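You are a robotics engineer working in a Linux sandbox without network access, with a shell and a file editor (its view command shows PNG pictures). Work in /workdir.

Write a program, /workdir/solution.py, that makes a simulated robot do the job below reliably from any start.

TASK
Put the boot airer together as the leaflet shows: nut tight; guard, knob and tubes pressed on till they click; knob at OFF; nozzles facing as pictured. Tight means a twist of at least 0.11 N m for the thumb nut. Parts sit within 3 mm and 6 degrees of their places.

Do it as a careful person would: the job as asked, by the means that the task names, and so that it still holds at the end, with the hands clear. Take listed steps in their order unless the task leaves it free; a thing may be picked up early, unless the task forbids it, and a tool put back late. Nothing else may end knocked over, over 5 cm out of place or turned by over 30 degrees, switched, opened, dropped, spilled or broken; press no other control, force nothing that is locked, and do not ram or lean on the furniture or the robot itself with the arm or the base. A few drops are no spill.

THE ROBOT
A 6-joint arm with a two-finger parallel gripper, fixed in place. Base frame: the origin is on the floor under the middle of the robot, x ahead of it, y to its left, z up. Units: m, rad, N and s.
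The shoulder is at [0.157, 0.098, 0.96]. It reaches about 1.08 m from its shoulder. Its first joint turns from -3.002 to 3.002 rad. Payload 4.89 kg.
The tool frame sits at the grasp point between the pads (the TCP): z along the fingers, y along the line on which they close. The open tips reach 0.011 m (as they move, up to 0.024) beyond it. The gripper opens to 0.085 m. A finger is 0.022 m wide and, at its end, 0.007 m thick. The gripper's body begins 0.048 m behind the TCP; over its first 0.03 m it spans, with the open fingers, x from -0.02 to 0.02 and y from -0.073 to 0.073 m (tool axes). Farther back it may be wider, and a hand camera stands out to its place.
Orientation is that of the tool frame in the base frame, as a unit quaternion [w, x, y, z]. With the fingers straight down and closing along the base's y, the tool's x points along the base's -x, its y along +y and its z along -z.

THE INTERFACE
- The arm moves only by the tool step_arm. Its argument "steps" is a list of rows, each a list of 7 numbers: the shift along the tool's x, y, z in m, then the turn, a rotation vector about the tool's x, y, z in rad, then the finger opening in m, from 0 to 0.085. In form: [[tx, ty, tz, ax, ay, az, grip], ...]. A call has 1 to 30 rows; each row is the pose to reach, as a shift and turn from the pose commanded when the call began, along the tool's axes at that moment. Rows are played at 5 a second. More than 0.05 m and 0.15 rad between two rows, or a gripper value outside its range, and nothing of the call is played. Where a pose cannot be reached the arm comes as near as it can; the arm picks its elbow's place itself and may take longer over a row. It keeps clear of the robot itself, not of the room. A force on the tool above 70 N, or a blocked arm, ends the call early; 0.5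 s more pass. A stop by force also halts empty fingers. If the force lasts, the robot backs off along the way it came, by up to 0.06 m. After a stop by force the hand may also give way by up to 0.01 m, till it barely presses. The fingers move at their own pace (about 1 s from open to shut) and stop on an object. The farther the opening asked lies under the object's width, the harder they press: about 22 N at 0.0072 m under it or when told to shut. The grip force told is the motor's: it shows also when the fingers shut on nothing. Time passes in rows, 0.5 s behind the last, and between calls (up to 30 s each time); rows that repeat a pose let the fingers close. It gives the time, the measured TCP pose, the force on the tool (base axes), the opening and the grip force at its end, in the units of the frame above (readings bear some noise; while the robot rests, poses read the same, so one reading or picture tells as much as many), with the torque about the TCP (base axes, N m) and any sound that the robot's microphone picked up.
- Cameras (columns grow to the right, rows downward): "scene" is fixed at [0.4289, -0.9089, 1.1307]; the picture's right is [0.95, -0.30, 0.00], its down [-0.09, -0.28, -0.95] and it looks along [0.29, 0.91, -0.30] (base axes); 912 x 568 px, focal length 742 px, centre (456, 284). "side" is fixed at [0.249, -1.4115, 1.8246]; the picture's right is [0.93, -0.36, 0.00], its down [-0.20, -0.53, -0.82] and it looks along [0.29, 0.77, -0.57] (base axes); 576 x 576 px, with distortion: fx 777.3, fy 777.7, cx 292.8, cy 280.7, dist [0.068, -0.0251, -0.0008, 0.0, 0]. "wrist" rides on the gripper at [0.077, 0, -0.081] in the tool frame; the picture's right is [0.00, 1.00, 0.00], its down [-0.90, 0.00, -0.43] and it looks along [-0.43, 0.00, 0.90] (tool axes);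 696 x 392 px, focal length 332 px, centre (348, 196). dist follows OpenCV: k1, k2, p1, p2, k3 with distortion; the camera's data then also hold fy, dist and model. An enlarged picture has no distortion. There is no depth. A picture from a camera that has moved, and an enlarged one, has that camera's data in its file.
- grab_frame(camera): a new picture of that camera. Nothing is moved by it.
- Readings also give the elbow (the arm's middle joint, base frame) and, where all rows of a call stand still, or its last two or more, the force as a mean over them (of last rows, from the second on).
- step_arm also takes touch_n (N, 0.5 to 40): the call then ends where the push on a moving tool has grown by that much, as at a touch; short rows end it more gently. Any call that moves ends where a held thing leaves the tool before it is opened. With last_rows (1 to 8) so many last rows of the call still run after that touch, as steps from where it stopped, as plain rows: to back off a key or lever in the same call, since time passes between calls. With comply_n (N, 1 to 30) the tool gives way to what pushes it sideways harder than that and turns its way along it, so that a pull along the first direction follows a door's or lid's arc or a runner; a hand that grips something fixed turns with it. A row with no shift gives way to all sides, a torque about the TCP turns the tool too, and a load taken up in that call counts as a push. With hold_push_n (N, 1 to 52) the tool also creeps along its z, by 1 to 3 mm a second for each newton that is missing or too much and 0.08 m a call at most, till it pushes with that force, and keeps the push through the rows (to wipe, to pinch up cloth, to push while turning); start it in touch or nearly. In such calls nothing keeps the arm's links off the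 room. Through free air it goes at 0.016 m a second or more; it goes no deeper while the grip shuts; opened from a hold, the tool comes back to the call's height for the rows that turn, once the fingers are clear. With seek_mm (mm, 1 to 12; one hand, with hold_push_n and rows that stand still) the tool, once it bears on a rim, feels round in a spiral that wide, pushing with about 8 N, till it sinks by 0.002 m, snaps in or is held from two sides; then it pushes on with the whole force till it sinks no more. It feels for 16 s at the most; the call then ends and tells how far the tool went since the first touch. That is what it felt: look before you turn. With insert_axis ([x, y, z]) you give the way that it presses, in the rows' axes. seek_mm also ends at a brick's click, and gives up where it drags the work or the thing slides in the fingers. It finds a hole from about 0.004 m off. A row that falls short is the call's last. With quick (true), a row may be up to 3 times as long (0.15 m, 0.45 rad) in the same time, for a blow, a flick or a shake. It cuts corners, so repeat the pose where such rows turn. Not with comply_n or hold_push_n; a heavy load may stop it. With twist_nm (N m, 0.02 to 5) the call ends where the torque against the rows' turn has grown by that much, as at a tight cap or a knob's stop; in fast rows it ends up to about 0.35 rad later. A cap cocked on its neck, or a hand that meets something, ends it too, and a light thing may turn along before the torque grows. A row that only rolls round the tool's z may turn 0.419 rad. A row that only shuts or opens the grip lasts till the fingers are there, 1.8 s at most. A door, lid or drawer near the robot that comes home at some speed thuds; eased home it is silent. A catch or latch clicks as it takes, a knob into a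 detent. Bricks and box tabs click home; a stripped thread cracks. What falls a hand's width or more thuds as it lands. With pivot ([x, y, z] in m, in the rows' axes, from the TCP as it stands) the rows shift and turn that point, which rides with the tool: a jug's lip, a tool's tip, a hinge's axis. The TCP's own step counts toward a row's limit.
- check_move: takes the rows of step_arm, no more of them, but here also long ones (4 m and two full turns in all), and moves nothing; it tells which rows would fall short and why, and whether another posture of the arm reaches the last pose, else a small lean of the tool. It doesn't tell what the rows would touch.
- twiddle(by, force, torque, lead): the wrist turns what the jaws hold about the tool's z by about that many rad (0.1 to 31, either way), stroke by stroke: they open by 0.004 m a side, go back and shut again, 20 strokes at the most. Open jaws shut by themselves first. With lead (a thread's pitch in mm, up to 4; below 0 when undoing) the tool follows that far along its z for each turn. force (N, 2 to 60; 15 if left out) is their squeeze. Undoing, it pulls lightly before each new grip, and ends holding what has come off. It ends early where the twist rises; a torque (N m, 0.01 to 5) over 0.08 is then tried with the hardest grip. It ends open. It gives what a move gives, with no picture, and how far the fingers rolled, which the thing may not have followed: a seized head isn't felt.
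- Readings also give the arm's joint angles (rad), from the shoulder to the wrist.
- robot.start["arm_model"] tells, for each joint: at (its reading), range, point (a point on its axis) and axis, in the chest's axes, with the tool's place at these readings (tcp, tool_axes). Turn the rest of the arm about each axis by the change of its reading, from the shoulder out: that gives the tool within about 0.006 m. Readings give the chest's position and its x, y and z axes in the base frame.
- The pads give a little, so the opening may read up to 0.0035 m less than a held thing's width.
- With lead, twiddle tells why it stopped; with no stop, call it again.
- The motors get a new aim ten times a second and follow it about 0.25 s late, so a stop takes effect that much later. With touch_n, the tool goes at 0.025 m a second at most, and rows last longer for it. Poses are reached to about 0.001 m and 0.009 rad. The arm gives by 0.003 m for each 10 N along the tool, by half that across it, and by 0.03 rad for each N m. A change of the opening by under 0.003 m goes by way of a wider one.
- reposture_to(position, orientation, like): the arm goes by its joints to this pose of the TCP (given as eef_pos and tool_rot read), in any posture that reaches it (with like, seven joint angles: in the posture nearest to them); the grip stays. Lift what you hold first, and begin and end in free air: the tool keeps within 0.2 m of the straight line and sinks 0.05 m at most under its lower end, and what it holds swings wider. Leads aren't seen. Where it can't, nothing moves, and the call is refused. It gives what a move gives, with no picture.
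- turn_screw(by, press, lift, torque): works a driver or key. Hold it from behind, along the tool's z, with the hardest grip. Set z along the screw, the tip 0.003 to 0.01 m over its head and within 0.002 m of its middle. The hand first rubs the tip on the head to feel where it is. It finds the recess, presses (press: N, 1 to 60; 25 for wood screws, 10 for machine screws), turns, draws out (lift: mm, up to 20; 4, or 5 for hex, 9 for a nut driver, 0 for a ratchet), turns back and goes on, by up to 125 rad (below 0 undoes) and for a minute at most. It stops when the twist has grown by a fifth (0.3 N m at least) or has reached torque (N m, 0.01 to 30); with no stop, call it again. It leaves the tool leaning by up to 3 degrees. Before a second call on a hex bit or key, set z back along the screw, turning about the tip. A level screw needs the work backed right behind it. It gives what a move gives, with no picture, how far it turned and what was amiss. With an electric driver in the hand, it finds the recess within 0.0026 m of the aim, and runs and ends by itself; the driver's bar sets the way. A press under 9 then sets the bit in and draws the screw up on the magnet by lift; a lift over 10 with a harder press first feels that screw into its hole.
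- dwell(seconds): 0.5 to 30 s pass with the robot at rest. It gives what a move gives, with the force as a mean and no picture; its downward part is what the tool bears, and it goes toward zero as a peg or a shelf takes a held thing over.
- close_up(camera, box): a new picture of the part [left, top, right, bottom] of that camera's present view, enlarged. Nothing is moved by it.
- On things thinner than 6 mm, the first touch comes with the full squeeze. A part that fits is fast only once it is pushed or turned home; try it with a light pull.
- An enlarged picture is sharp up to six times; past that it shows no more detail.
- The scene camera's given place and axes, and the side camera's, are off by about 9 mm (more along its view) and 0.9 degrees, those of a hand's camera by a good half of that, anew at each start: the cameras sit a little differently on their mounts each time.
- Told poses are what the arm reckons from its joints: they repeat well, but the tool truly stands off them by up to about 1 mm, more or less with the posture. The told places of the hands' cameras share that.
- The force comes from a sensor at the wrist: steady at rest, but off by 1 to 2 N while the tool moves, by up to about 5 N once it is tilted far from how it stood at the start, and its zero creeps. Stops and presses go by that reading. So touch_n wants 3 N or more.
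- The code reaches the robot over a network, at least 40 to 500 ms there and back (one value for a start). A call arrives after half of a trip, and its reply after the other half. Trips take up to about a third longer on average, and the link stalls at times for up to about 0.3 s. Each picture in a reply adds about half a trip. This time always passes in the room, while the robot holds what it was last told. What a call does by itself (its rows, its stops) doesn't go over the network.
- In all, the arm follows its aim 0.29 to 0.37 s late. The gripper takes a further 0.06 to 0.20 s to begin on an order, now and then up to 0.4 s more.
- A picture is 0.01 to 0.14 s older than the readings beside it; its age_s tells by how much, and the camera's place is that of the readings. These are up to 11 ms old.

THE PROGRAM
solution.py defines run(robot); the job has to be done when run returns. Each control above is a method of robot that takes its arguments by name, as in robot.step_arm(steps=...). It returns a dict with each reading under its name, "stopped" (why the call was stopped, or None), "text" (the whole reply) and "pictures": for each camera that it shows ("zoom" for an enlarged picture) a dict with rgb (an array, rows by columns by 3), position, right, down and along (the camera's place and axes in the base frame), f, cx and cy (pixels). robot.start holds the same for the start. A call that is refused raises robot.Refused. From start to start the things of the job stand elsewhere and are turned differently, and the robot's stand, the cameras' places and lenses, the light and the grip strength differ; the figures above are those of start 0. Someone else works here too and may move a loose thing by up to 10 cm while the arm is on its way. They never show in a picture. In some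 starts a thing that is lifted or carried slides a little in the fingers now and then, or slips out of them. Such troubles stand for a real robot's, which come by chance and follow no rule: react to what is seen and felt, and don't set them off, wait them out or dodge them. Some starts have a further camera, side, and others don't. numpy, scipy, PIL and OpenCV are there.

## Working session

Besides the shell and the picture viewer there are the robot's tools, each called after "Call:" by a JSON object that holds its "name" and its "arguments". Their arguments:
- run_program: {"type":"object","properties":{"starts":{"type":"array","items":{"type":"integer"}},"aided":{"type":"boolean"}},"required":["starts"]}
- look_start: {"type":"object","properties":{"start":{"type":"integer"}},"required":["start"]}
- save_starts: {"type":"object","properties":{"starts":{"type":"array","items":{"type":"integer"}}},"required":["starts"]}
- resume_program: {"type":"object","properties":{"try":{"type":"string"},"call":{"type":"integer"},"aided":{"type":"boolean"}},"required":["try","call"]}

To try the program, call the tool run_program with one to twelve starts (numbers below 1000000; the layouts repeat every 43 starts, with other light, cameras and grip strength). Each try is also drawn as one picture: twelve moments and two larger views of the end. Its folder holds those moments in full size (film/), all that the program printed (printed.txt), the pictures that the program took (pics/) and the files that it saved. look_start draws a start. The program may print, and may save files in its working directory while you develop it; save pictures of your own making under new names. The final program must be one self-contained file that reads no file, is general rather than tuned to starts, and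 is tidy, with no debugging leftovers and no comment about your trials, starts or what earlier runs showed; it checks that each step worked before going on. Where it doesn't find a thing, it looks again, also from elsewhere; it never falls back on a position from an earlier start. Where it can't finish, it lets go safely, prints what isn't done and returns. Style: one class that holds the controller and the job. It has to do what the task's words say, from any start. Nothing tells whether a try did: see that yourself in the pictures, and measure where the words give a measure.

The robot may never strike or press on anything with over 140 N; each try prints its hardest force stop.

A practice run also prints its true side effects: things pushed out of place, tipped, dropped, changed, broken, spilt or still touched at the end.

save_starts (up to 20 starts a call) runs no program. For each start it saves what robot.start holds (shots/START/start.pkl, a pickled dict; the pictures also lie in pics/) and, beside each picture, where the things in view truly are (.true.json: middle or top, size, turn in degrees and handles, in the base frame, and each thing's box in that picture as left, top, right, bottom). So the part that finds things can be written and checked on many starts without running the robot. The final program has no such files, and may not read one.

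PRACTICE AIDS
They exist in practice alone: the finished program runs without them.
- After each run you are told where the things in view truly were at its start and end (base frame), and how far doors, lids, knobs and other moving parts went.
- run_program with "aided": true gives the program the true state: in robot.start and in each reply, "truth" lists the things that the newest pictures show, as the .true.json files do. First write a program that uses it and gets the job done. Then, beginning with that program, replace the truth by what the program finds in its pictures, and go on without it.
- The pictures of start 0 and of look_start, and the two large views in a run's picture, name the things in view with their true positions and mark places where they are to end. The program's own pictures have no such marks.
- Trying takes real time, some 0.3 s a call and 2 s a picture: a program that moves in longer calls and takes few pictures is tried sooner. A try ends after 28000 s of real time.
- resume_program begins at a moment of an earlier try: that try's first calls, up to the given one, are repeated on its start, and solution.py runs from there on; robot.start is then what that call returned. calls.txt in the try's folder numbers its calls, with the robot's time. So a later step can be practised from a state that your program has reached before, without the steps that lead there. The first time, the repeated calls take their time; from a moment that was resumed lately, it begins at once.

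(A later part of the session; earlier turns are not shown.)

```bash
cd /workdir; cat runs/012_start17/log.txt | cut -c1-900
```

```text
1 #1 ['stopped', 'text', '1.00 times; it has an f, cx and cy of its own', 'pictures']
50 #16 found fan guard 0.9 [-160.3 22.9 -1.0 | 0.2 0.5 0.0]
50 #16 found long tube 0.95 [-156.0 256.9 -0.6 | 0.1 0.0 0.0]
50 #16 found long tube 0.89 [112.2 -301.4 6.3 | 69.5 69.4 69.2]
50 #16 found short tube 0.9 [-149.2 -83.2 -0.4 | 0.0 0.2 -0.0]
50 #16 found short tube 0.94 [4.4 407.0 -0.7 | 0.2 -0.1 0.0]
50 #16 found boot nozzle 0.99 [-2.1 306.7 -1.0 | -0.8 0.9 70.4]
50 #16 found boot nozzle 1.0 [-46.6 -280.4 -0.5 | 1.8 -0.3 -177.5]
50 #16 found mitten nozzle 0.96 [83.2 227.1 -0.5 | 0.1 -0.3 50.9]
50 #16 found mitten nozzle 0.98 [35.1 -379.3 -0.1 | -0.3 0.0 53.7]
50 #16 found drip collar 0.98 [-131.0 -417.0 0.2 | -0.5 -0.5 0.0]
50 #16 found drip collar 0.99 [-238.8 385.3 0.0 | 2.1 -0.9 -0.0]
50 #16 found air filter 0.77 [-240.1 -79.1 -1.0 | -0.3 -0.5 0.0]
50 #16 found fan wheel 0.85 [-193.9 139.8 -1.2 | -0.3 0.4 -5.6]
50 #16 found seal ring 0.86 [-212.3 -310.2 8.3 | 0.3 1.1 0.0]
50 #16 found seal ring 0.85 [-211.9 234.9 8.0 | -0.6 -0.2 -0.0]
50 #16 found seal ring 0.86 [-212.3 -235.2 8.4 | 1.4 1.2 -0.0]
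50 #16 found seal ring 0.87 [-211.9 310.0 7.6 | 0.2 -1.4 0.0]
50 #16 found timer knob 0.87 [-238.1 -366.0 0.1 | 0.9 -0.4 -33.8]
50 #16 found thumb nut 0.86 [-259.1 34.1 -0.4 | 1.1 1.3 -0.0]
50 #16 base [674.9 85.9 749.5 | 0.0 -0.0 -0.0] mount [1.0 0.6 -12.6 | -0.2 -0.6 0.5] True
50 #16 plan fan wheel 0.0 (0, 0.0, 0, 61) ((-40, 40), 0)
71 #17   inspect 0.97 [0.0 0.0 -2.1 | 0.0 0.6 0.4] [-193.8 139.9 -2.1 | 0.0 0.6 -5.1]
73 #18   inspect 0.98 [-0.4 -0.0 -1.1 | 0.0 0.6 -0.0] [-194.1 139.9 -1.1 | 0.1 0.6 -5.1]
79 #18   grip [0.4 -0.2 -0.4 | -0.0 -0.1 -0.1] 0.0475 44.4
84 #19   hold 0.84 [-0.7 0.2 2.5 | -0.1 0.0 0.1] 0.0475
90 #19     stopped in row 13: the force on the tool changed by as much as was asked; the commanded pose now lies on the row's line, as far along as the tool got None [-0.8, 0.6, 0.7]
90 #19   lower 5 True [-39.5 39.7 57.8 | -0.2 0.2 0.3] 0.0475
93 #20   seated 0.95 [-0.2 -0.3 -1.1 | 0.3 -0.9 -0.1]
93 #20 plan thumb nut 0.0 (0, 0.0, 0, 38) ((-40, 40), 0)
96 #21   inspect 0.94 [4.5 -0.1 -5.7 | 0.4 -14.6 0.2] [-254.5 33.9 -5.7 | 0.4 -14.6 0.2]
96 #21 plan thumb nut 1.7 (0, 270.0, 0, 38) ((-40, 40), 90)
101 #22   inspect 0.75 [-3.3 0.2 6.7 | 0.5 15.2 -0.3] [-259.3 33.9 -0.1 | 0.5 0.7 1.5]
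101 #22 plan thumb nut 0.0 (0, 0.0, 0, 38) ((-40, 40), 0)
106 #23   inspect 0.75 [0.0 -0.2 -0.4 | -0.1 0.5 -0.0] [-259.2 33.6 -0.4 | -0.1 0.5 0.0]
112 #23   grip [-0.3 -0.0 0.1 | -0.1 0.0 0.0] 0.0248 37.5
117 #24   hold 0.8 [0.8 0.0 0.3 | -0.1 0.7 -0.0] 0.0248
121 #24     stopped in row 4: the force on the tool changed by as much as was asked; the commanded pose now lies on the row's line, as far along as the tool got None [-0.2, 0.0, 0.2]
121 #24   lower 5 True [-40.8 39.8 85.4 | -0.0 0.0 0.0] 0.0248
126 #24   started 19 0.08485390170110846 [-2.6, -2.5, -0.1] [-0.03, -0.03, 0.04]
200 #24   twiddle [-40.6 39.9 108.4 | 172.8 47.1 -0.0] None clock: 200.0; eef_pos: [0.6346, 0.1249, 0.858]; tool_rot: [0.008, 0.965, 0.262, 0.0]; contact_force: [-1.2, 0.2, 0.2]; mean force: [-1.21, 0.09, 0.19]; ft_torque: [-0.02, -0.15, -0.01]; gripper_width: 0.0376; grip_force: 0.1; joint angles: [-0.009, 0.412, 0.0, 1.85, 2.267, 1.587, 2.601]; elbow: [0.23, 0.0051, 1.3489]; chest position: [0.0002, 0.0001, 0.96]; chest axes: [[1.0, 0.0, 0.0], [0.0, 1.0, 0.0], [0.0 ; ft_torque: [-0.02, -0.15, -0.01]; gripper_width: 0.0376; grip_force: 0.1; joint angles: [-0.009, 0.412, 0.0, 1.85, 2.267, 1.587, 2.601]; elbow: [0.23, 0.0051, 1.3489]; chest position: [0.0002, 0.0001, 0.96]; chest axes: [[1.0, 0.0, 0.0], [0.0, 1.0, 0.0], [0.0, 0.0, 1.0]]; fingers rolled: 18.326; strokes: 7 ['stopped', 'text', 'clock', 'eef_pos', 'tool_rot', 'contact_force', 'mean force', 'ft_torque', 'gripper_width', 'grip
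266 #24   twiddle [-40.2 40.2 106.3 | 173.3 47.0 0.2] None clock: 265.9; eef_pos: [0.635, 0.1252, 0.8559]; tool_rot: [0.004, 0.965, 0.261, 0.001]; contact_force: [-0.2, 0.3, 0.3]; mean force: [-0.25, 0.58, 0.05]; ft_torque: [-0.06, -0.01, -0.01]; gripper_width: 0.0372; grip_force: 0.2; joint angles: [-0.012, 0.415, 0.0, 1.852, 2.271, 1.578, 2.599]; elbow: [0.232, 0.005, 1.349]; chest position: [0.0002, 0.0001, 0.96]; chest axes: [[1.0, 0.0, 0.0], [0.0, 1.0, 0.0], [0 ; ft_torque: [-0.06, -0.01, -0.01]; gripper_width: 0.0372; grip_force: 0.2; joint angles: [-0.012, 0.415, 0.0, 1.852, 2.271, 1.578, 2.599]; elbow: [0.232, 0.005, 1.349]; chest position: [0.0002, 0.0001, 0.96]; chest axes: [[1.0, 0.0, 0.0], [0.0, 1.0, 0.0], [0.0, 0.0, 1.0]]; fingers rolled: 15.708; strokes: 6 ['stopped', 'text', 'clock', 'eef_pos', 'tool_rot', 'contact_force', 'mean force', 'ft_torque', 'gripper_width', 'grip_
290 #24     the twist at the wrist rose to the torque asked for None [-0.4, 0.2, -0.2]
290 #24   twiddle [-40.7 39.9 106.4 | -47.1 173.4 -1.0] the twist at the wrist rose to the torque asked for clock: 290.1; eef_pos: [0.6345, 0.1249, 0.856]; tool_rot: [0.003, -0.261, 0.965, -0.006]; contact_force: [-0.4, 0.2, -0.2]; mean force: [-0.6, 0.2, -0.06]; ft_torque: [-0.04, -0.05, -0.01]; gripper_width: 0.0372; grip_force: 0.1; joint angles: [-0.012, 0.414, 0.0, 1.855, 2.278, 1.581, -0.541]; elbow: [0.2311, 0.0051, 1.3491]; chest position: [0.0002, 0.0001, 0.96]; chest axes: [[1.0, 0.0, 0.0], [0.0, 1.0, 0. ce: 0.1; joint angles: [-0.012, 0.414, 0.0, 1.855, 2.278, 1.581, -0.541]; elbow: [0.2311, 0.0051, 1.3491]; chest position: [0.0002, 0.0001, 0.96]; chest axes: [[1.0, 0.0, 0.0], [0.0, 1.0, 0.0], [0.0, 0.0, 1.0]]; fingers rolled: 0.768; strokes: 2; stopped: the twist at the wrist rose to the torque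 asked for ['stopped', 'text', 'clock', 'eef_pos', 'tool_rot', 'contact_force', 'me
293 #25   seated 0.91 [-0.4 -0.1 -0.3 | 0.2 1.0 -0.0]
293 #25 plan fan guard 0.0 (0, 0.0, 0, 74) ((-40, 40), 0)
296 #26   inspect 0.95 [-0.1 -0.1 -0.9 | 0.0 -0.2 -0.0] [-160.2 22.8 -0.9 | 0.0 -0.2 0.0]
298 #27   inspect 0.94 [0.2 0.1 -0.9 | 0.1 -0.3 -0.0] [-160.1 22.9 -0.9 | 0.1 -0.3 0.0]
304 #27   grip [-0.5 -0.3 -0.4 | -0.0 0.0 0.2] 0.0592 34.8
308 #28   hold 0.82 [1.0 0.2 1.4 | -0.1 -1.2 0.0] 0.0592
315 #28     stopped in row 15: the force on the tool changed by as much as was asked; the commanded pose now lies on the row's line, as far along as the tool got snap [-1.9, 1.4, -0.2]
315 #28   lower 5 True [-40.4 40.2 53.0 | -0.0 -0.3 -0.3] 0.0592
318 #29   seated 0.74 [0.0 -0.2 -1.2 | 0.1 -0.4 -0.0]
318 #29 plan timer knob 0.6 (0, 33.75, 0, 48) ((-45, -52), 0)
323 #30   inspect 0.92 [0.1 -0.0 -0.6 | 0.1 -0.4 -0.9] [-238.1 -366.2 -0.6 | -0.0 -0.4 -34.7]
324 #31   inspect 0.91 [-0.1 -0.0 0.1 | 0.2 -0.3 0.1] [-238.3 -366.1 0.1 | 0.1 -0.3 -34.6]
330 #31   grip [0.6 0.2 -0.1 | -0.0 0.4 -0.1] 0.0331 32.2
336 #32   hold 0.85 [-1.2 0.2 0.4 | 0.2 -0.6 -0.0] 0.0331
340 #32     stopped in row 5: the force on the tool changed by as much as was asked; the commanded pose now lies on the row's line, as far along as the tool got None [0.0, -0.1, -0.3]
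340 #32   lower 5 True [-45.1 -51.8 62.5 | -0.2 0.5 -0.0] 0.0331
342 #33   hold 0.86 [-0.2 0.0 0.6 | -0.0 -0.0 -0.0] 0.0331
346 #33     stopped in row 5: the force on the tool changed by as much as was asked; the commanded pose now lies on the row's line, as far along as the tool got None [-1.5, 0.6, 0.8]
346 #33   lower 5 True [-44.8 -52.0 62.0 | 0.2 -0.0 0.0] 0.0331
347 #34   hold 0.85 [0.3 -0.5 -0.4 | -0.1 -0.0 -0.1] 0.0331
352 #34     stopped in row 5: the force on the tool changed by as much as was asked; the commanded pose now lies on the row's line, as far along as the tool got None [-0.5, 0.1, 0.4]
352 #34   lower 5 True [-42.8 -51.8 64.0 | 0.2 0.1 0.2] 0.0331
353 #35   hold 0.83 [0.0 0.5 0.3 | 0.1 -0.0 -0.1] 0.0331
357 #35     stopped in row 5: the force on the tool changed by as much as was asked; the commanded pose now lies on the row's line, as far along as the tool got None [-1.1, -0.3, 0.8]
357 #35   lower 5 True [-44.0 -51.1 63.1 | 0.1 0.1 0.1] 0.0331
358 #36   hold 0.84 [0.1 -0.0 -0.3 | 0.0 0.0 0.1] 0.0331
363 #36     stopped in row 5: the force on the tool changed by as much as was asked; the commanded pose now lies on the row's line, as far along as the tool got None [-1.0, -1.8, 0.1]
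363 #36   lower 5 True [-45.6 -51.2 62.6 | 0.3 0.1 0.2] 0.0331
364 #37   hold 0.83 [-0.2 -0.1 -0.2 | -0.1 0.0 -0.1] 0.0331
369 #37     stopped in row 8: the force on the tool changed by as much as was asked; the commanded pose now lies on the row's line, as far along as the tool got snap [-0.6, 0.1, 0.4]
369 #37   lower 5 True [-45.9 -51.9 53.7 | 0.1 -0.3 -0.2] 0.0331
372 #38   seated 0.98 [-1.0 -0.3 -0.3 | 0.2 -0.4 -0.6]
372 #38 plan air filter 0.4 (0, 0.0, 0, 66) ((-40, 40), 0)
375 #39   inspect 0.86 [-0.3 -0.2 0.8 | 0.1 0.4 -0.0] [-240.5 -79.2 0.8 | 0.1 0.4 0.0]
377 #40   inspect 0.88 [0.1 -0.1 0.1 | -0.1 0.2 0.0] [-240.3 -79.3 0.1 | -0.1 0.2 0.0]
383 #40   grip [-0.1 -0.3 0.3 | -0.3 0.0 0.5] 0.0516 34.3
387 #41   hold 0.75 [0.5 0.1 -0.2 | 0.3 0.3 -0.0] 0.0516
392 #41     stopped in row 6: the force on the tool changed by as much as was asked; the commanded pose now lies on the row's line, as far along as the tool got None [0.0, -0.2, 0.1]
392 #41   lower 5 True [-40.1 39.6 96.8 | 0.1 0.2 0.1] 0.0516
396 #42   seated 0.93 [-0.1 -0.3 0.3 | 0.0 0.3 -0.0]
396 #42 plan seal ring 0.3 (0, 60.0, 0, 20) ((-20, -128), 300)
402 #43   inspect 0.86 [-0.4 -0.4 -0.0 | -0.5 0.2 -0.0] [-212.4 234.6 8.0 | -0.5 0.2 0.0]
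404 #44   inspect 0.86 [0.0 0.2 -0.6 | 0.1 -0.4 0.0] [-212.3 234.8 7.4 | 0.1 -0.4 0.0]
409 #44   grip [0.1 0.5 0.5 | 0.3 -0.5 -0.3] 0.0115 34.8
415 #45   hold 0.8 [-0.3 0.3 -0.2 | 1.6 1.0 0.0] 0.0115
420 #45     stopped in row 4: the force on the tool changed by as much as was asked; the commanded pose now lies on the row's line, as far along as the tool got None [-0.3, 0.2, 0.7]
420 #45   lower 5 True [-20.0 -127.3 76.6 | -0.0 -0.2 -60.0] 0.0115
423 #46   seated 0.92 [0.3 -0.5 -0.5 | -0.1 0.0 0.0]
423 #46 plan seal ring 0.0 (0, 0.0, 0, 20) ((-20, 128), 0)
426 #47   inspect 1.0 [0.0 0.0 -0.3 | 0.1 0.0 -0.0] [-212.2 -235.2 7.7 | 0.1 0.0 0.0]
428 #48   inspect 1.0 [-0.1 -0.0 -0.1 | 0.0 0.2 0.0] [-212.3 -235.2 7.9 | 0.0 0.2 0.0]
434 #48   grip [-0.5 -0.4 0.6 | -0.2 -0.1 0.1] 0.0115 32.7
440 #49   hold 0.8 [0.1 0.8 -0.4 | 2.6 0.3 0.0] 0.0115
444 #49     stopped in row 4: the force on the tool changed by as much as was asked; the commanded pose now lies on the row's line, as far along as the tool got None [-0.5, 0.0, 0.3]
444 #49   lower 5 True [-20.0 127.7 76.7 | -0.2 0.3 -0.1] 0.0115
447 #50   seated 0.95 [-0.2 -0.3 -0.8 | -0.1 0.1 0.0]
447 #50 plan seal ring 0.0 (0, 0.0, 0, 20) ((50, -62), 0)
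452 #51   inspect 0.99 [0.2 -0.0 -0.3 | 0.1 0.1 0.0] [-212.1 -310.2 7.7 | 0.1 0.1 0.0]
454 #52   inspect 1.0 [0.1 -0.1 -0.6 | -0.1 -0.3 -0.0] [-212.0 -310.3 7.4 | -0.1 -0.3 0.0]
459 #52   grip [-0.1 -0.3 0.3 | 0.3 0.5 -0.0] 0.0115 32.4
465 #53   hold 0.78 [0.3 1.2 -0.4 | 3.5 -0.7 0.0] 0.0115
469 #53     stopped in row 4: the force on the tool changed by as much as was asked; the commanded pose now lies on the row's line, as far along as the tool got None [-0.8, -0.1, 0.9]
469 #53   lower 5 True [49.8 -62.1 76.7 | 0.1 0.0 -0.1] 0.0115
472 #54   seated 0.86 [0.2 0.7 -0.8 | -0.0 0.1 -0.0]
472 #54 plan seal ring 0.0 (0, 0.0, 0, 20) ((50, 62), 0)
477 #55   inspect 0.91 [-0.1 -0.1 -0.1 | -0.2 0.1 0.0] [-212.0 309.9 7.9 | -0.2 0.1 0.1]
478 #56   inspect 0.91 [0.1 -0.0 -0.5 | -0.4 -0.6 -0.0] [-211.9 309.9 7.5 | -0.4 -0.6 0.1]
484 #56   grip [0.2 -0.2 -0.2 | -0.2 0.5 -0.4] 0.0115 31.8
490 #57   hold 0.8 [0.5 0.8 0.5 | 2.2 -0.5 0.0] 0.0115
494 #57     stopped in row 4: the force on the tool changed by as much as was asked; the commanded pose now lies on the row's line, as far along as the tool got None [-0.8, 0.0, 0.5]
494 #57   lower 5 True [50.1 61.6 75.7 | 0.3 0.2 0.2] 0.0115
497 #58   seated 0.9 [0.1 0.1 -0.7 | -0.1 -0.0 -0.0]
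497 #58 plan short tube 0.0 (0, 0.0, 0, 46) ((-20, -128), 0)
501 #59   inspect 0.89 [-1.0 0.4 2.1 | 0.4 -0.4 -0.0] [3.2 407.3 2.1 | 0.4 -0.4 0.0]
503 #60   inspect 0.84 [0.4 0.3 0.4 | 0.2 -0.2 -0.0] [3.3 407.3 0.4 | 0.2 -0.2 0.0]
509 #60   grip [0.2 -0.4 0.5 | 0.1 -0.1 -0.0] 0.0316 31.8
515 #61   hold 0.74 [-1.0 -0.2 1.6 | -0.5 0.5 0.0] 0.0316
521 #61     stopped in row 10: the force on the tool changed by as much as was asked; the commanded pose now lies on the row's line, as far along as the tool got snap [-1.0, -0.4, -0.1]
521 #61   lower 5 True [-20.1 -128.1 58.1 | 0.1 0.1 0.1] 0.0316
524 #62   seated 0.88 [0.2 0.2 -2.2 | 0.1 0.3 0.0]
524 #62 plan short tube 0.0 (0, 0.0, 0, 46) ((-20, 128), 0)
527 #63   inspect 0.78 [0.5 0.0 -4.0 | -0.2 0.3 -0.0] [-148.5 -83.2 -4.0 | -0.2 0.3 0.0]
527 #63 plan short tube 0.0 (0, 0.0, 0, 46) ((-20, 128), 0)
529 #64   inspect 0.75 [-0.3 -0.1 1.6 | 0.0 -0.1 -0.0] [-148.9 -83.3 -2.4 | -0.1 0.2 0.0]
529 #64 plan short tube 0.0 (0, 0.0, 0, 46) ((-20, 128), 0)
531 #65   inspect 0.72 [-0.0 -0.2 -2.6 | -0.1 0.2 -0.0] [-148.8 -83.3 -2.6 | -0.1 0.2 0.0]
539 #65   grip [-0.6 -0.4 0.3 | 0.2 0.3 0.4] 0.0324 44.1
544 #66   hold 0.74 [1.1 -0.4 -1.8 | -0.9 -0.3 0.0] 0.0324
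550 #66     stopped in row 10: the force on the tool changed by as much as was asked; the commanded pose now lies on the row's line, as far along as the tool got snap [-0.8, 0.1, 0.9]
550 #66   lower 5 True [-20.5 128.0 58.7 | -0.0 0.3 0.1] 0.0324
553 #67   seated 0.86 [-0.9 0.0 0.8 | 0.1 -0.1 -0.0]
553 #67 plan long tube 7.2 (0, 0.0, 70, 46) ((50, -62), 300)
558 #68   inspect 0.93 [0.1 0.2 1.3 | 0.1 1.0 0.0] [235.9 -301.2 6.0 | 0.1 -88.8 0.1]
559 #69   inspect 0.94 [0.0 0.1 -0.2 | 0.0 -0.8 -0.0] [236.1 -301.1 6.0 | 0.1 -89.6 0.1]
566 #69   grip [-0.2 -0.6 -0.2 | 0.1 -0.2 0.3] 0.0312 34.7
572 #70   hold 0.81 [-2.6 0.1 2.9 | -0.2 -1.0 -0.4] 0.0312
574 #71   hold 0.79 [0.1 -0.1 -0.2 | -0.0 0.0 -0.0] 0.0312
580 #71     stopped in row 10: the force on the tool changed by as much as was asked; the commanded pose now lies on the row's line, as far along as the tool got snap [-2.2, -0.8, 1.1]
580 #71   lower 5 True [49.4 -61.4 57.9 | 0.1 0.0 -60.2] 0.0312
583 #72   seated 0.91 [-0.3 -0.7 -1.8 | -0.1 -0.4 -0.0]
583 #72 plan long tube 0.0 (0, 0.0, 0, 46) ((50, 62), 0)
588 #73   inspect 0.85 [-0.5 0.4 1.6 | 0.1 -0.1 0.0] [-156.5 257.1 1.6 | 0.1 -0.1 0.0]
590 #74   inspect 0.86 [0.2 0.1 0.7 | 0.2 -0.2 -0.0] [-156.3 257.1 0.7 | 0.2 -0.2 0.0]
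596 #74   grip [0.2 0.3 -0.4 | 0.2 -0.2 -0.3] 0.0316 39.2
601 #75   hold 0.75 [-0.6 0.3 2.1 | -0.0 0.5 -0.0] 0.0316
607 #75     stopped in row 10: the force on the tool changed by as much as was asked; the commanded pose now lies on the row's line, as far along as the tool got snap [-0.6, 0.0, -1.9]
607 #75   lower 5 True [49.2 61.8 58.5 | -0.1 0.2 -0.4] 0.0316
610 #76   seated 0.84 [0.0 0.2 -2.8 | 0.0 0.3 0.0]
610 #76 plan drip collar 0.0 (0, 0.0, 0, 72) ((50, -62), 0)
615 #77   inspect 0.93 [-0.0 -0.1 0.3 | 0.1 -1.0 0.0] [-238.9 384.9 0.3 | 0.1 -1.0 0.0]
617 #78   inspect 0.96 [0.1 -0.1 -0.0 | -0.0 -0.9 -0.0] [-238.9 384.8 -0.0 | -0.0 -0.9 0.0]
623 #78   grip [-0.2 0.0 -0.8 | -0.4 0.3 0.4] 0.0583 35.0
630 #79   hold 0.81 [1.0 0.2 0.6 | 0.0 -0.4 0.0] 0.0583
638 #79   lower 5 False [49.9 -62.0 124.2 | 0.2 -0.0 0.3] 0.0583
641 #80   seated 0.84 [0.6 -0.4 -0.3 | 0.1 -2.2 0.0]
641 #80 plan drip collar 0.0 (0, 0.0, 0, 72) ((50, 62), 0)
645 #81   inspect 0.99 [0.1 -0.2 -0.1 | -0.1 -1.4 0.0] [-130.9 -417.2 -0.1 | -0.1 -1.4 0.0]
647 #82   inspect 0.98 [0.1 0.0 -0.0 | 0.0 -0.8 0.0] [-131.0 -417.1 -0.0 | 0.0 -0.8 0.0]
653 #82   grip [0.3 -0.3 -0.7 | 0.2 0.2 0.3] 0.0569 27.1
660 #83   hold 0.83 [0.1 -0.1 0.5 | -0.1 -0.0 0.0] 0.0569
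664 #83     stopped in row 4: the force on the tool changed by as much as was asked; the commanded pose now lies on the row's line, as far along as the tool got None [-1.4, -0.5, -0.2]
664 #83   lower 5 True [50.2 62.3 183.2 | -0.3 0.0 -0.3] 0.0569
665 #84   hold 0.82 [0.1 -0.1 -0.2 | 0.0 -0.0 0.0] 0.0569
670 #84     stopped in row 4: the force on the tool changed by as much as was asked; the commanded pose now lies on the row's line, as far along as the tool got None [-1.1, -0.8, -0.2]
670 #84   lower 5 True [50.5 61.8 183.6 | -0.2 -0.1 0.1] 0.0569
671 #85   hold 0.83 [-0.3 0.0 -0.1 | -0.1 0.0 0.0] 0.0569
675 #85     stopped in row 4: the force on the tool changed by as much as was asked; the commanded pose now lies on the row's line, as far along as the tool got None [-1.2, -0.6, -0.4]
675 #85   lower 5 True [51.1 62.2 183.9 | -0.1 -0.0 0.1] 0.0569
676 #86   hold 0.84 [0.2 0.1 -0.1 | 0.0 0.1 -0.0] 0.0569
680 #86     stopped in row 4: the force on the tool changed by as much as was asked; the commanded pose now lies on the row's line, as far along as the tool got None [-1.4, -0.5, 0.0]
680 #86   lower 5 True [50.3 62.7 183.6 | 0.0 0.3 0.1] 0.0569
682 #87   hold 0.83 [0.2 0.3 -0.1 | 0.1 0.1 0.0] 0.0569
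686 #87     stopped in row 5: the force on the tool changed by as much as was asked; the commanded pose now lies on the row's line, as far along as the tool got None [-0.8, 0.0, -0.3]
686 #87   lower 5 True [49.4 62.5 183.8 | 0.1 -0.3 0.1] 0.0569
687 #88   hold 0.83 [-0.4 -0.4 0.0 | -0.0 0.0 0.0] 0.0569
695 #88   lower 5 False [48.6 62.3 124.0 | 0.2 -0.3 0.1] 0.0569
698 #89   seated 0.76 [0.0 -0.5 -0.3 | 0.1 -1.4 0.1]
698 #89 plan mitten nozzle 1.5 (0, 0.0, 0, 32) ((-20, -128), 90)
703 #90   inspect 1.0 [-0.1 0.1 0.4 | 0.0 -0.4 0.1] [34.9 -379.1 0.4 | 0.2 -0.4 53.8]
704 #91   inspect 1.0 [-0.0 0.0 -0.4 | 0.0 0.1 -0.0] [34.7 -379.4 -0.4 | -0.0 0.1 53.7]
710 #91   grip [0.5 -0.3 0.1 | 0.2 0.1 -0.1] 0.018 38.7
715 #92   hold 0.93 [-0.2 0.1 -0.7 | -0.2 -0.1 0.2] 0.018
719 #92     stopped in row 5: the force on the tool changed by as much as was asked; the commanded pose now lies on the row's line, as far along as the tool got None [-1.0, -0.3, -0.5]
719 #92   lower 5 True [-19.8 -128.5 137.7 | 0.2 -0.3 89.8] 0.018
720 #93   hold 0.96 [-0.4 0.2 0.2 | 0.3 0.1 0.2] 0.018
725 #93     stopped in row 5: the force on the tool changed by as much as was asked; the commanded pose now lies on the row's line, as far along as the tool got None [-0.7, 0.1, -0.3]
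725 #93   lower 5 True [-19.8 -128.5 137.9 | 0.3 -0.3 90.0] 0.018
726 #94   hold 0.92 [0.3 -0.0 -0.1 | -0.1 -0.0 -0.5] 0.018
730 #94     stopped in row 4: the force on the tool changed by as much as was asked; the commanded pose now lies on the row's line, as far along as the tool got None [-1.3, -0.3, 0.4]
730 #94   lower 5 True [-18.9 -128.8 139.1 | -0.2 0.2 90.0] 0.018
732 #95   hold 0.95 [0.5 0.3 -0.2 | 0.1 -0.3 0.5] 0.018
736 #95     stopped in row 4: the force on the tool changed by as much as was asked; the commanded pose now lies on the row's line, as far along as the tool got None [-2.0, -2.1, 0.6]
736 #95   lower 5 True [-19.7 -128.2 138.8 | -0.1 0.3 89.9] 0.018
737 #96   hold 0.96 [-0.1 -0.0 0.2 | 0.0 0.1 0.0] 0.018
741 #96     stopped in row 5: the force on the tool changed by as much as was asked; the commanded pose now lies on the row's line, as far along as the tool got None [-1.2, -1.5, 0.5]
741 #96   lower 5 True [-20.3 -127.9 138.9 | 0.3 0.3 89.9] 0.018
742 #97   hold 0.96 [-0.4 -0.2 0.0 | 0.1 0.2 -0.1] 0.018
748 #97     stopped in row 10: the force on the tool changed by as much as was asked; the commanded pose now lies on the row's line, as far along as the tool got None [-1.3, -0.3, 0.8]
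748 #97   lower 5 True [-20.8 -128.4 122.7 | -0.3 0.3 90.1] 0.018
751 #98   seated 0.97 [0.2 0.5 0.2 | -0.0 -0.8 0.2]
751 #98 plan mitten nozzle 1.5 (0, 0.0, 0, 32) ((-20, 128), 90)
755 #99   inspect 1.0 [-0.1 0.1 0.1 | -0.1 -0.1 -0.2] [82.9 226.9 0.1 | -0.0 -0.1 50.7]
756 #100   inspect 0.99 [0.0 -0.0 -1.2 | -0.1 0.3 0.0] [82.9 226.9 -1.2 | -0.2 0.3 50.7]
762 #100   grip [0.4 0.5 0.0 | -0.3 -0.2 -0.0] 0.018 32.8
767 #101   hold 0.99 [1.2 0.0 -0.5 | 0.6 -0.3 -0.1] 0.018
772 #101     stopped in row 10: the force on the tool changed by as much as was asked; the commanded pose now lies on the row's line, as far along as the tool got None [-1.2, -0.5, 1.3]
772 #101   lower 5 True [-19.9 127.6 123.0 | -0.1 0.4 89.7] 0.018
776 #102   seated 1.0 [0.3 0.3 0.7 | 0.0 -1.0 -0.4]
776 #102 plan boot nozzle 0.9 (0, 0.0, 0, 44) ((50, -62), 0)
786 #103   inspect 1.0 [-1.7 0.7 -0.5 | 0.5 2.1 -0.1] [-45.5 -280.9 -0.5 | 3.3 -0.6 -177.5]
788 #104   inspect 1.0 [-0.6 -0.1 -0.8 | 0.2 1.6 -0.0] [-46.0 -280.6 -0.8 | 2.5 -0.2 -177.5]
794 #104   grip [0.1 0.2 -0.7 | -0.3 0.2 0.3] 0.03 32.0
803 #105   hold 1.0 [-0.9 0.2 0.8 | 1.2 0.5 -0.0] 0.03
809 #105     stopped in row 10: the force on the tool changed by as much as was asked; the commanded pose now lies on the row's line, as far along as the tool got None [-1.1, 0.4, 0.9]
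809 #105   lower 5 True [49.7 -62.0 166.8 | 0.2 0.1 -0.0] 0.03
812 #106   seated 0.97 [-0.9 0.2 -0.7 | -0.3 1.4 -0.0]
812 #106 plan boot nozzle 0.4 (0, 0.0, 0, 44) ((50, 62), 0)
816 #107   inspect 1.0 [-2.4 0.2 -0.5 | 0.2 2.4 -0.3] [-2.9 305.1 -0.5 | -1.3 2.2 70.0]
818 #108   inspect 1.0 [-0.6 0.1 -0.9 | 0.1 1.8 -0.0] [-2.7 305.7 -0.9 | -1.1 1.6 70.0]
823 #108   grip [0.1 0.2 -1.0 | -0.4 0.3 -0.1] 0.03 39.6
829 #109   hold 1.0 [-1.4 0.2 1.5 | 0.5 1.3 0.1] 0.03
834 #109     stopped in row 10: the force on the tool changed by as much as was asked; the commanded pose now lies on the row's line, as far along as the tool got None [-1.2, 0.0, 0.6]
834 #109   lower 5 True [50.2 61.9 166.5 | -0.1 0.1 -0.0] 0.03
838 #110   seated 0.99 [-0.7 0.0 -1.1 | 0.2 1.4 0.2]
```

View /workdir/runs/012_start17/film.png

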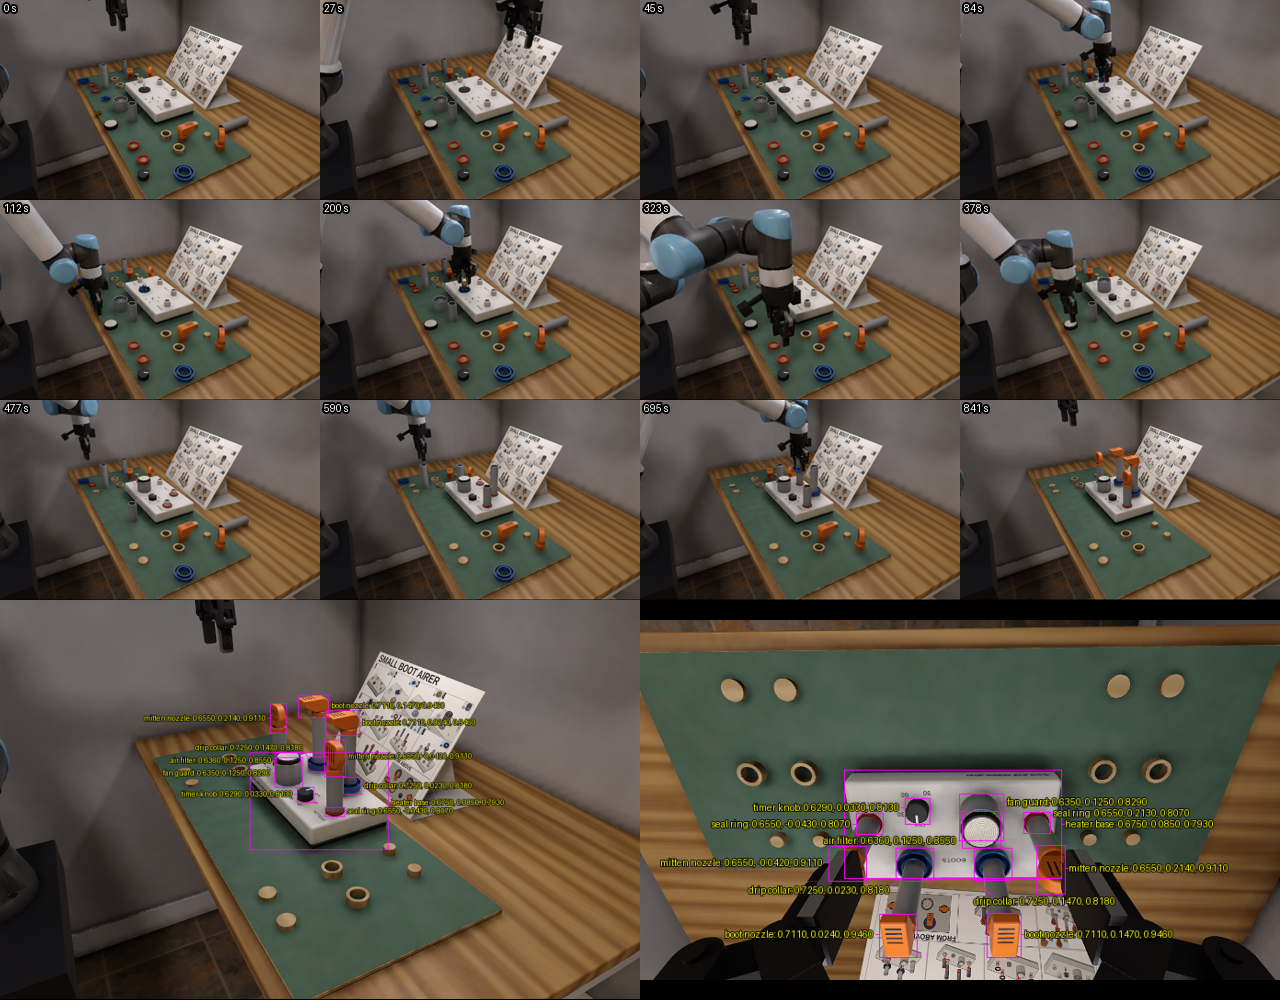

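```bash
cd /workdir; grep -v twiddle runs/012_start5/log.txt | sed 's/the force on the tool changed by as much as was asked; the commanded pose now lies on the row.s line, as far along as the tool got/touch/' | cut -c1-260 | sed -n 19,150p
```

```text
56 #16 found timer knob 0.84 [-249.5 -177.2 0.4 | -0.9 -0.6 99.0]
56 #16 found thumb nut 0.85 [-134.4 260.9 0.4 | -1.8 -4.4 -0.0]
56 #16 base [624.4 -13.6 748.5 | -0.0 0.0 0.1] mount [5.0 0.1 -8.4 | -0.4 -0.3 -0.0] True
56 #16 plan fan wheel 0.0 (0, 0.0, 0, 61) ((-40, 40), 0)
78 #17   inspect 0.97 [0.5 0.1 -2.0 | 0.1 0.6 0.3] [3.3 323.8 -2.0 | 0.1 0.6 -5.6]
80 #18   inspect 0.95 [-0.3 -0.1 -1.2 | 0.0 0.3 -0.0] [3.1 323.8 -1.2 | 0.1 0.3 -5.6]
86 #18   grip [-0.1 0.3 -0.1 | -0.3 0.3 0.3] 0.0477 31.6
91 #19   hold 0.83 [-0.7 0.3 1.8 | -0.9 -0.4 -0.1] 0.0477
96 #19     stopped in row 6: touch None [-0.1, 0.0, 0.5]
96 #19   lower 5 True [-39.9 40.2 82.7 | 0.0 -0.3 -0.0] 0.0477
97 #20   hold 0.81 [-0.2 -0.7 0.5 | -0.0 -0.2 -0.0] 0.0477
104 #20   lower 5 False [-39.2 40.1 57.7 | 0.3 -0.1 -0.0] 0.0477
107 #21   seated 0.94 [-0.1 0.2 -1.2 | 0.1 -0.8 0.0]
107 #21 plan thumb nut 0.0 (0, 0.0, 0, 38) ((-40, 40), 0)
111 #22   inspect 0.85 [-0.6 -0.0 -0.2 | -0.1 1.0 -0.0] [-135.4 261.1 -0.2 | -0.1 1.0 -0.1]
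113 #23   inspect 0.9 [-0.5 -0.0 0.9 | -0.4 1.2 -0.0] [-135.8 261.1 0.9 | -0.4 1.2 -0.2]
120 #23   grip [-0.5 -0.4 0.2 | 0.0 -0.3 0.3] 0.0231 31.6
124 #24   hold 0.82 [-0.3 0.0 0.5 | -0.0 1.5 -0.0] 0.0231
129 #24     stopped in row 4: touch None [0.9, -0.5, 0.6]
129 #24   lower 5 True [-39.9 40.0 85.3 | 0.2 -0.2 0.2] 0.0231
134 #24   started 19 0.08457920229703733 [-0.4, 0.1, 0.5] [0.01, -0.07, -0.01]
294 #24     the twist at the wrist rose to the torque asked for None [0.0, 0.4, 0.6]
298 #25   seated 0.91 [-0.2 -0.1 0.1 | -0.4 0.8 0.0]
298 #25 plan fan guard 0.0 (0, 0.0, 0, 74) ((-40, 40), 0)
300 #26   inspect 0.93 [0.2 0.1 -0.8 | -0.0 -0.1 -0.0] [-145.0 59.1 -0.8 | -0.0 -0.1 -0.1]
302 #27   inspect 0.88 [0.1 0.1 -0.8 | -0.0 -0.2 -0.0] [-145.0 59.2 -0.8 | -0.0 -0.2 -0.1]
308 #27   grip [-0.3 -0.4 -0.4 | -0.4 -0.4 -0.3] 0.0592 28.2
312 #28   hold 0.79 [1.5 -0.2 7.9 | -0.1 0.0 0.0] 0.0588
314 #29   hold 0.82 [0.6 0.3 -0.1 | 0.0 -0.1 0.0] 0.0588
321 #29     stopped in row 15: touch snap [-4.8, 0.5, 0.7]
321 #29   lower 5 True [-40.7 40.2 53.1 | 0.1 0.3 -0.3] 0.0588
325 #30   seated 0.68 [0.2 0.1 -1.2 | 0.1 -0.3 -0.0]
325 #30 plan timer knob 0.8 (0, 326.25, 0, 48) ((-45, -52), 0)
329 #31   inspect 0.84 [0.6 -0.2 -0.7 | -0.4 -0.3 -0.4] [-249.6 -176.5 -0.7 | -0.0 -0.5 98.7]
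331 #32   inspect 0.83 [0.2 0.1 -0.5 | -0.4 -0.4 -0.0] [-249.7 -176.4 -0.5 | 0.1 -0.6 98.6]
337 #32   grip [0.2 0.2 -0.2 | 0.2 -0.1 0.0] 0.0332 29.6
344 #33   hold 0.82 [-0.2 0.1 1.0 | -0.1 -0.4 0.4] 0.0332
349 #33     stopped in row 5: touch None [-0.8, -0.4, 0.2]
349 #33   lower 5 True [-45.2 -51.9 62.1 | -0.1 -0.0 -0.1] 0.0332
350 #34   hold 0.81 [0.2 -0.2 0.3 | -0.1 0.1 0.1] 0.0332
355 #34     stopped in row 5: touch None [-0.2, -0.1, 0.4]
355 #34   lower 5 True [-44.8 -52.2 62.1 | 0.1 -0.1 -0.1] 0.0332
356 #35   hold 0.82 [-0.6 0.1 -0.1 | 0.1 -0.0 -0.1] 0.0332
361 #35     stopped in row 5: touch None [-1.0, -0.2, 0.0]
361 #35   lower 5 True [-43.6 -52.7 63.1 | -0.0 -0.1 -0.0] 0.0332
362 #36   hold 0.81 [0.3 -0.1 -0.1 | -0.0 -0.2 0.1] 0.0332
367 #36     stopped in row 5: touch None [0.0, -1.3, 0.6]
367 #36   lower 5 True [-44.2 -51.0 63.7 | -0.0 0.1 -0.2] 0.0332
368 #37   hold 0.82 [0.2 0.2 0.3 | -0.1 0.2 -0.2] 0.0332
373 #37     stopped in row 6: touch None [-0.5, -0.8, -0.3]
373 #37   lower 5 True [-45.6 -51.7 61.7 | 0.0 -0.3 0.5] 0.0332
375 #38   hold 0.8 [-0.5 0.1 -0.6 | 0.2 -0.0 0.1] 0.0332
380 #38     stopped in row 8: touch snap [1.2, 0.3, 0.5]
380 #38   lower 5 True [-45.6 -52.0 54.1 | -0.0 0.1 -0.1] 0.0332
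383 #39   seated 0.96 [-1.0 0.1 -0.3 | -0.2 -0.3 0.1]
383 #39 plan air filter 0.4 (0, 0.0, 0, 66) ((-40, 40), 0)
386 #40   inspect 0.83 [-0.2 0.2 0.6 | -0.0 0.4 -0.0] [-208.1 -64.5 0.6 | -0.0 0.4 -0.1]
388 #41   inspect 0.84 [0.1 -0.3 0.0 | -0.6 -0.0 -0.0] [-207.9 -64.8 0.0 | -0.6 -0.0 -0.1]
395 #41   grip [0.2 0.0 -0.6 | -0.1 0.4 -0.2] 0.0521 24.6
400 #42   hold 0.77 [0.0 -0.0 -0.1 | 0.3 -0.0 -0.0] 0.0521
405 #42     stopped in row 7: touch None [0.0, -0.3, 0.7]
405 #42   lower 5 True [-40.0 40.0 97.4 | 0.0 0.2 -0.0] 0.0521
408 #43   seated 0.93 [-0.1 0.2 0.5 | 0.0 0.5 0.0]
408 #43 plan seal ring 1.4 (0, 15.0, -10, 20) ((-20, -128), 345)
416 #44   inspect 0.98 [-0.2 -0.0 -0.3 | 0.2 0.1 -0.0] [-212.0 -309.9 7.7 | 0.2 0.1 -0.1]
418 #45   inspect 0.98 [0.2 0.1 -0.8 | 0.2 -0.3 -0.0] [-211.7 -309.8 7.2 | 0.2 -0.3 -0.1]
424 #45   grip [-0.7 -0.0 -0.3 | 0.2 -0.1 -0.3] 0.0092 20.6
425 #45     stopped in row 3: the held thing left the tool; the commanded pose is now the measured one None [0.2, 0.0, 0.6]
429 #45 SETBACK the seal ring slipped from the fingers
435 #46     stopped in row 5: the arm was blocked; the commanded pose is now the measured one None [0.2, -0.8, 0.9]
435 #46 SETBACK the arm was stopped on its way
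439 #47     stopped in row 5: the arm was blocked; the commanded pose is now the measured one None [0.2, -0.5, 2.8]
439 #47 SETBACK the arm was stopped on its way
441 #47     stopped in row 2: the arm was blocked; the commanded pose is now the measured one None [-0.5, 0.5, -0.8]
441 #47 SETBACK the arm was stopped on its way
471 #57 found long tube 0.96 [-161.7 -334.0 -0.7 | 0.1 -0.2 0.0]
471 #57 found long tube 0.95 [-103.2 420.9 -0.5 | 0.1 0.1 0.0]
471 #57 found short tube 0.97 [-5.7 -404.2 -0.6 | -0.1 -0.2 -0.0]
471 #57 found short tube 0.94 [-212.3 176.8 -0.2 | -0.1 0.2 -0.0]
471 #57 found boot nozzle 1.0 [97.1 -211.8 -1.2 | -1.2 1.0 82.6]
471 #57 found boot nozzle 0.99 [-88.1 201.1 -0.3 | 1.4 0.6 -159.0]
471 #57 found mitten nozzle 0.97 [-128.8 -239.2 -0.1 | -0.1 -0.1 66.3]
471 #57 found mitten nozzle 0.99 [93.9 229.8 0.1 | -0.5 -0.2 88.6]
471 #57 found drip collar 0.98 [-78.9 -423.1 -0.2 | 0.1 -0.4 0.0]
471 #57 found drip collar 0.99 [-247.0 421.0 1.2 | -0.1 -1.1 -0.0]
471 #57 found seal ring 0.83 [-217.9 -315.6 7.1 | 16.1 -15.4 -0.5]
471 #57 found seal ring 0.84 [-212.2 -235.3 8.3 | 1.0 1.1 -0.0]
471 #57 found seal ring 0.88 [-212.2 309.9 8.5 | 0.1 -0.8 -0.0]
471 #57 found seal ring 0.87 [-212.3 235.0 8.6 | 0.5 1.5 -0.0]
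471 #57 plan seal ring 1.6 (0, 0.0, 10, 20) ((-20, -128), 0)
484 #58   inspect 0.95 [0.2 0.1 -0.7 | -1.6 -0.7 0.0] [-217.6 -315.2 6.5 | 7.7 -22.4 45.1]
486 #59   inspect 0.94 [0.0 0.1 -0.1 | 0.3 0.2 -0.0] [-217.6 -315.1 6.4 | 8.0 -22.0 45.2]
492 #59   grip [0.6 1.3 -1.7 | -0.2 0.3 0.2] 0.0063 9.4
495 #59 SETBACK the seal ring was missed
528 #69 found long tube 0.97 [-103.3 420.9 -0.6 | 0.2 0.1 0.0]
528 #69 found long tube 0.96 [-161.7 -334.0 -1.0 | 0.1 -0.1 0.0]
528 #69 found short tube 0.97 [-5.5 -404.3 -1.0 | -0.1 -0.2 0.0]
528 #69 found short tube 0.95 [-212.3 176.8 0.1 | -0.1 0.1 -0.0]
528 #69 found boot nozzle 0.98 [-87.8 201.1 -0.3 | 1.6 0.7 -159.0]
528 #69 found boot nozzle 1.0 [97.7 -211.8 -1.6 | -1.3 0.9 82.1]
528 #69 found mitten nozzle 0.98 [-128.7 -239.2 -0.6 | -0.0 -0.0 66.6]
528 #69 found mitten nozzle 0.95 [94.2 229.9 -0.3 | -0.3 -0.3 88.4]
528 #69 found drip collar 0.99 [-78.7 -423.4 -0.5 | -0.3 -0.4 0.0]
528 #69 found drip collar 0.99 [-247.1 420.8 1.4 | -0.2 -1.5 -0.0]
528 #69 found seal ring 0.86 [-211.8 -235.3 7.6 | 0.9 1.1 -0.0]
528 #69 found seal ring 0.87 [-215.6 -313.3 7.7 | 12.5 -14.2 -0.6]
528 #69 found seal ring 0.87 [-212.2 309.8 9.0 | 0.3 2.0 0.0]
528 #69 found seal ring 0.87 [-212.2 235.0 9.1 | 0.6 2.4 -0.0]
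528 #69 plan seal ring 4.2 (0, 180.0, -10, 20) ((-20, -128), 180)
542 #70   inspect 0.98 [0.2 0.4 -0.2 | -0.6 0.8 0.0] [-215.7 -312.9 7.6 | 5.9 -17.5 40.6]
544 #71   inspect 0.97 [0.0 -0.1 0.1 | -0.0 0.1 -0.0] [-215.7 -312.9 7.7 | 5.8 -17.4 40.5]
551 #71   grip [0.7 0.5 -0.4 | -0.3 -0.3 0.0] 0.0044 0.0
554 #71 SETBACK the seal ring was missed
590 #81 found long tube 0.96 [-103.4 421.2 -0.4 | 0.2 0.1 0.0]
590 #81 found long tube 0.98 [-161.9 -333.9 -0.5 | 0.1 -0.1 0.0]
590 #81 found short tube 0.97 [-6.0 -404.1 -0.4 | -0.1 -0.1 -0.0]
590 #81 found short tube 0.96 [-212.3 176.5 -0.3 | -0.2 0.2 -0.0]
590 #81 found boot nozzle 1.0 [97.1 -211.9 -1.2 | -1.4 0.9 82.5]
590 #81 found boot nozzle 0.99 [-88.2 201.1 -0.4 | 1.2 0.7 -159.0]
590 #81 found mitten nozzle 0.97 [-128.9 -239.1 -0.0 | -0.0 -0.1 66.4]
590 #81 found mitten nozzle 0.96 [94.0 230.1 -0.3 | -0.3 -0.2 88.7]
590 #81 found drip collar 0.98 [-79.1 -423.0 0.1 | -0.2 0.0 0.0]
590 #81 found drip collar 0.99 [-247.2 420.9 2.2 | -0.2 -1.0 -0.0]
590 #81 found seal ring 0.84 [-212.2 -235.3 8.3 | 1.3 0.7 -0.0]
590 #81 found seal ring 0.85 [-213.5 -314.7 8.6 | 14.1 -2.8 -0.2]
590 #81 found seal ring 0.86 [-212.2 309.9 8.1 | -0.9 0.1 -0.0]
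590 #81 found seal ring 0.84 [-212.2 234.9 8.3 | -2.4 1.7 0.0]
590 #81 plan seal ring 2.5 (0, 75.0, 0, 20) ((-20, -128), 285)
609 #82   inspect 0.96 [0.1 0.0 -1.2 | -1.0 1.2 0.1] [-213.5 -314.3 7.5 | 8.2 -11.8 78.5]
611 #83   inspect 0.91 [0.0 0.0 -0.1 | 0.2 -0.2 0.0] [-213.5 -314.2 7.3 | 8.6 -11.8 78.5]
616 #83   grip [-0.6 -0.2 -2.3 | -0.2 0.1 -0.1] 0.0023 6.5
620 #83 SETBACK the seal ring was missed
```

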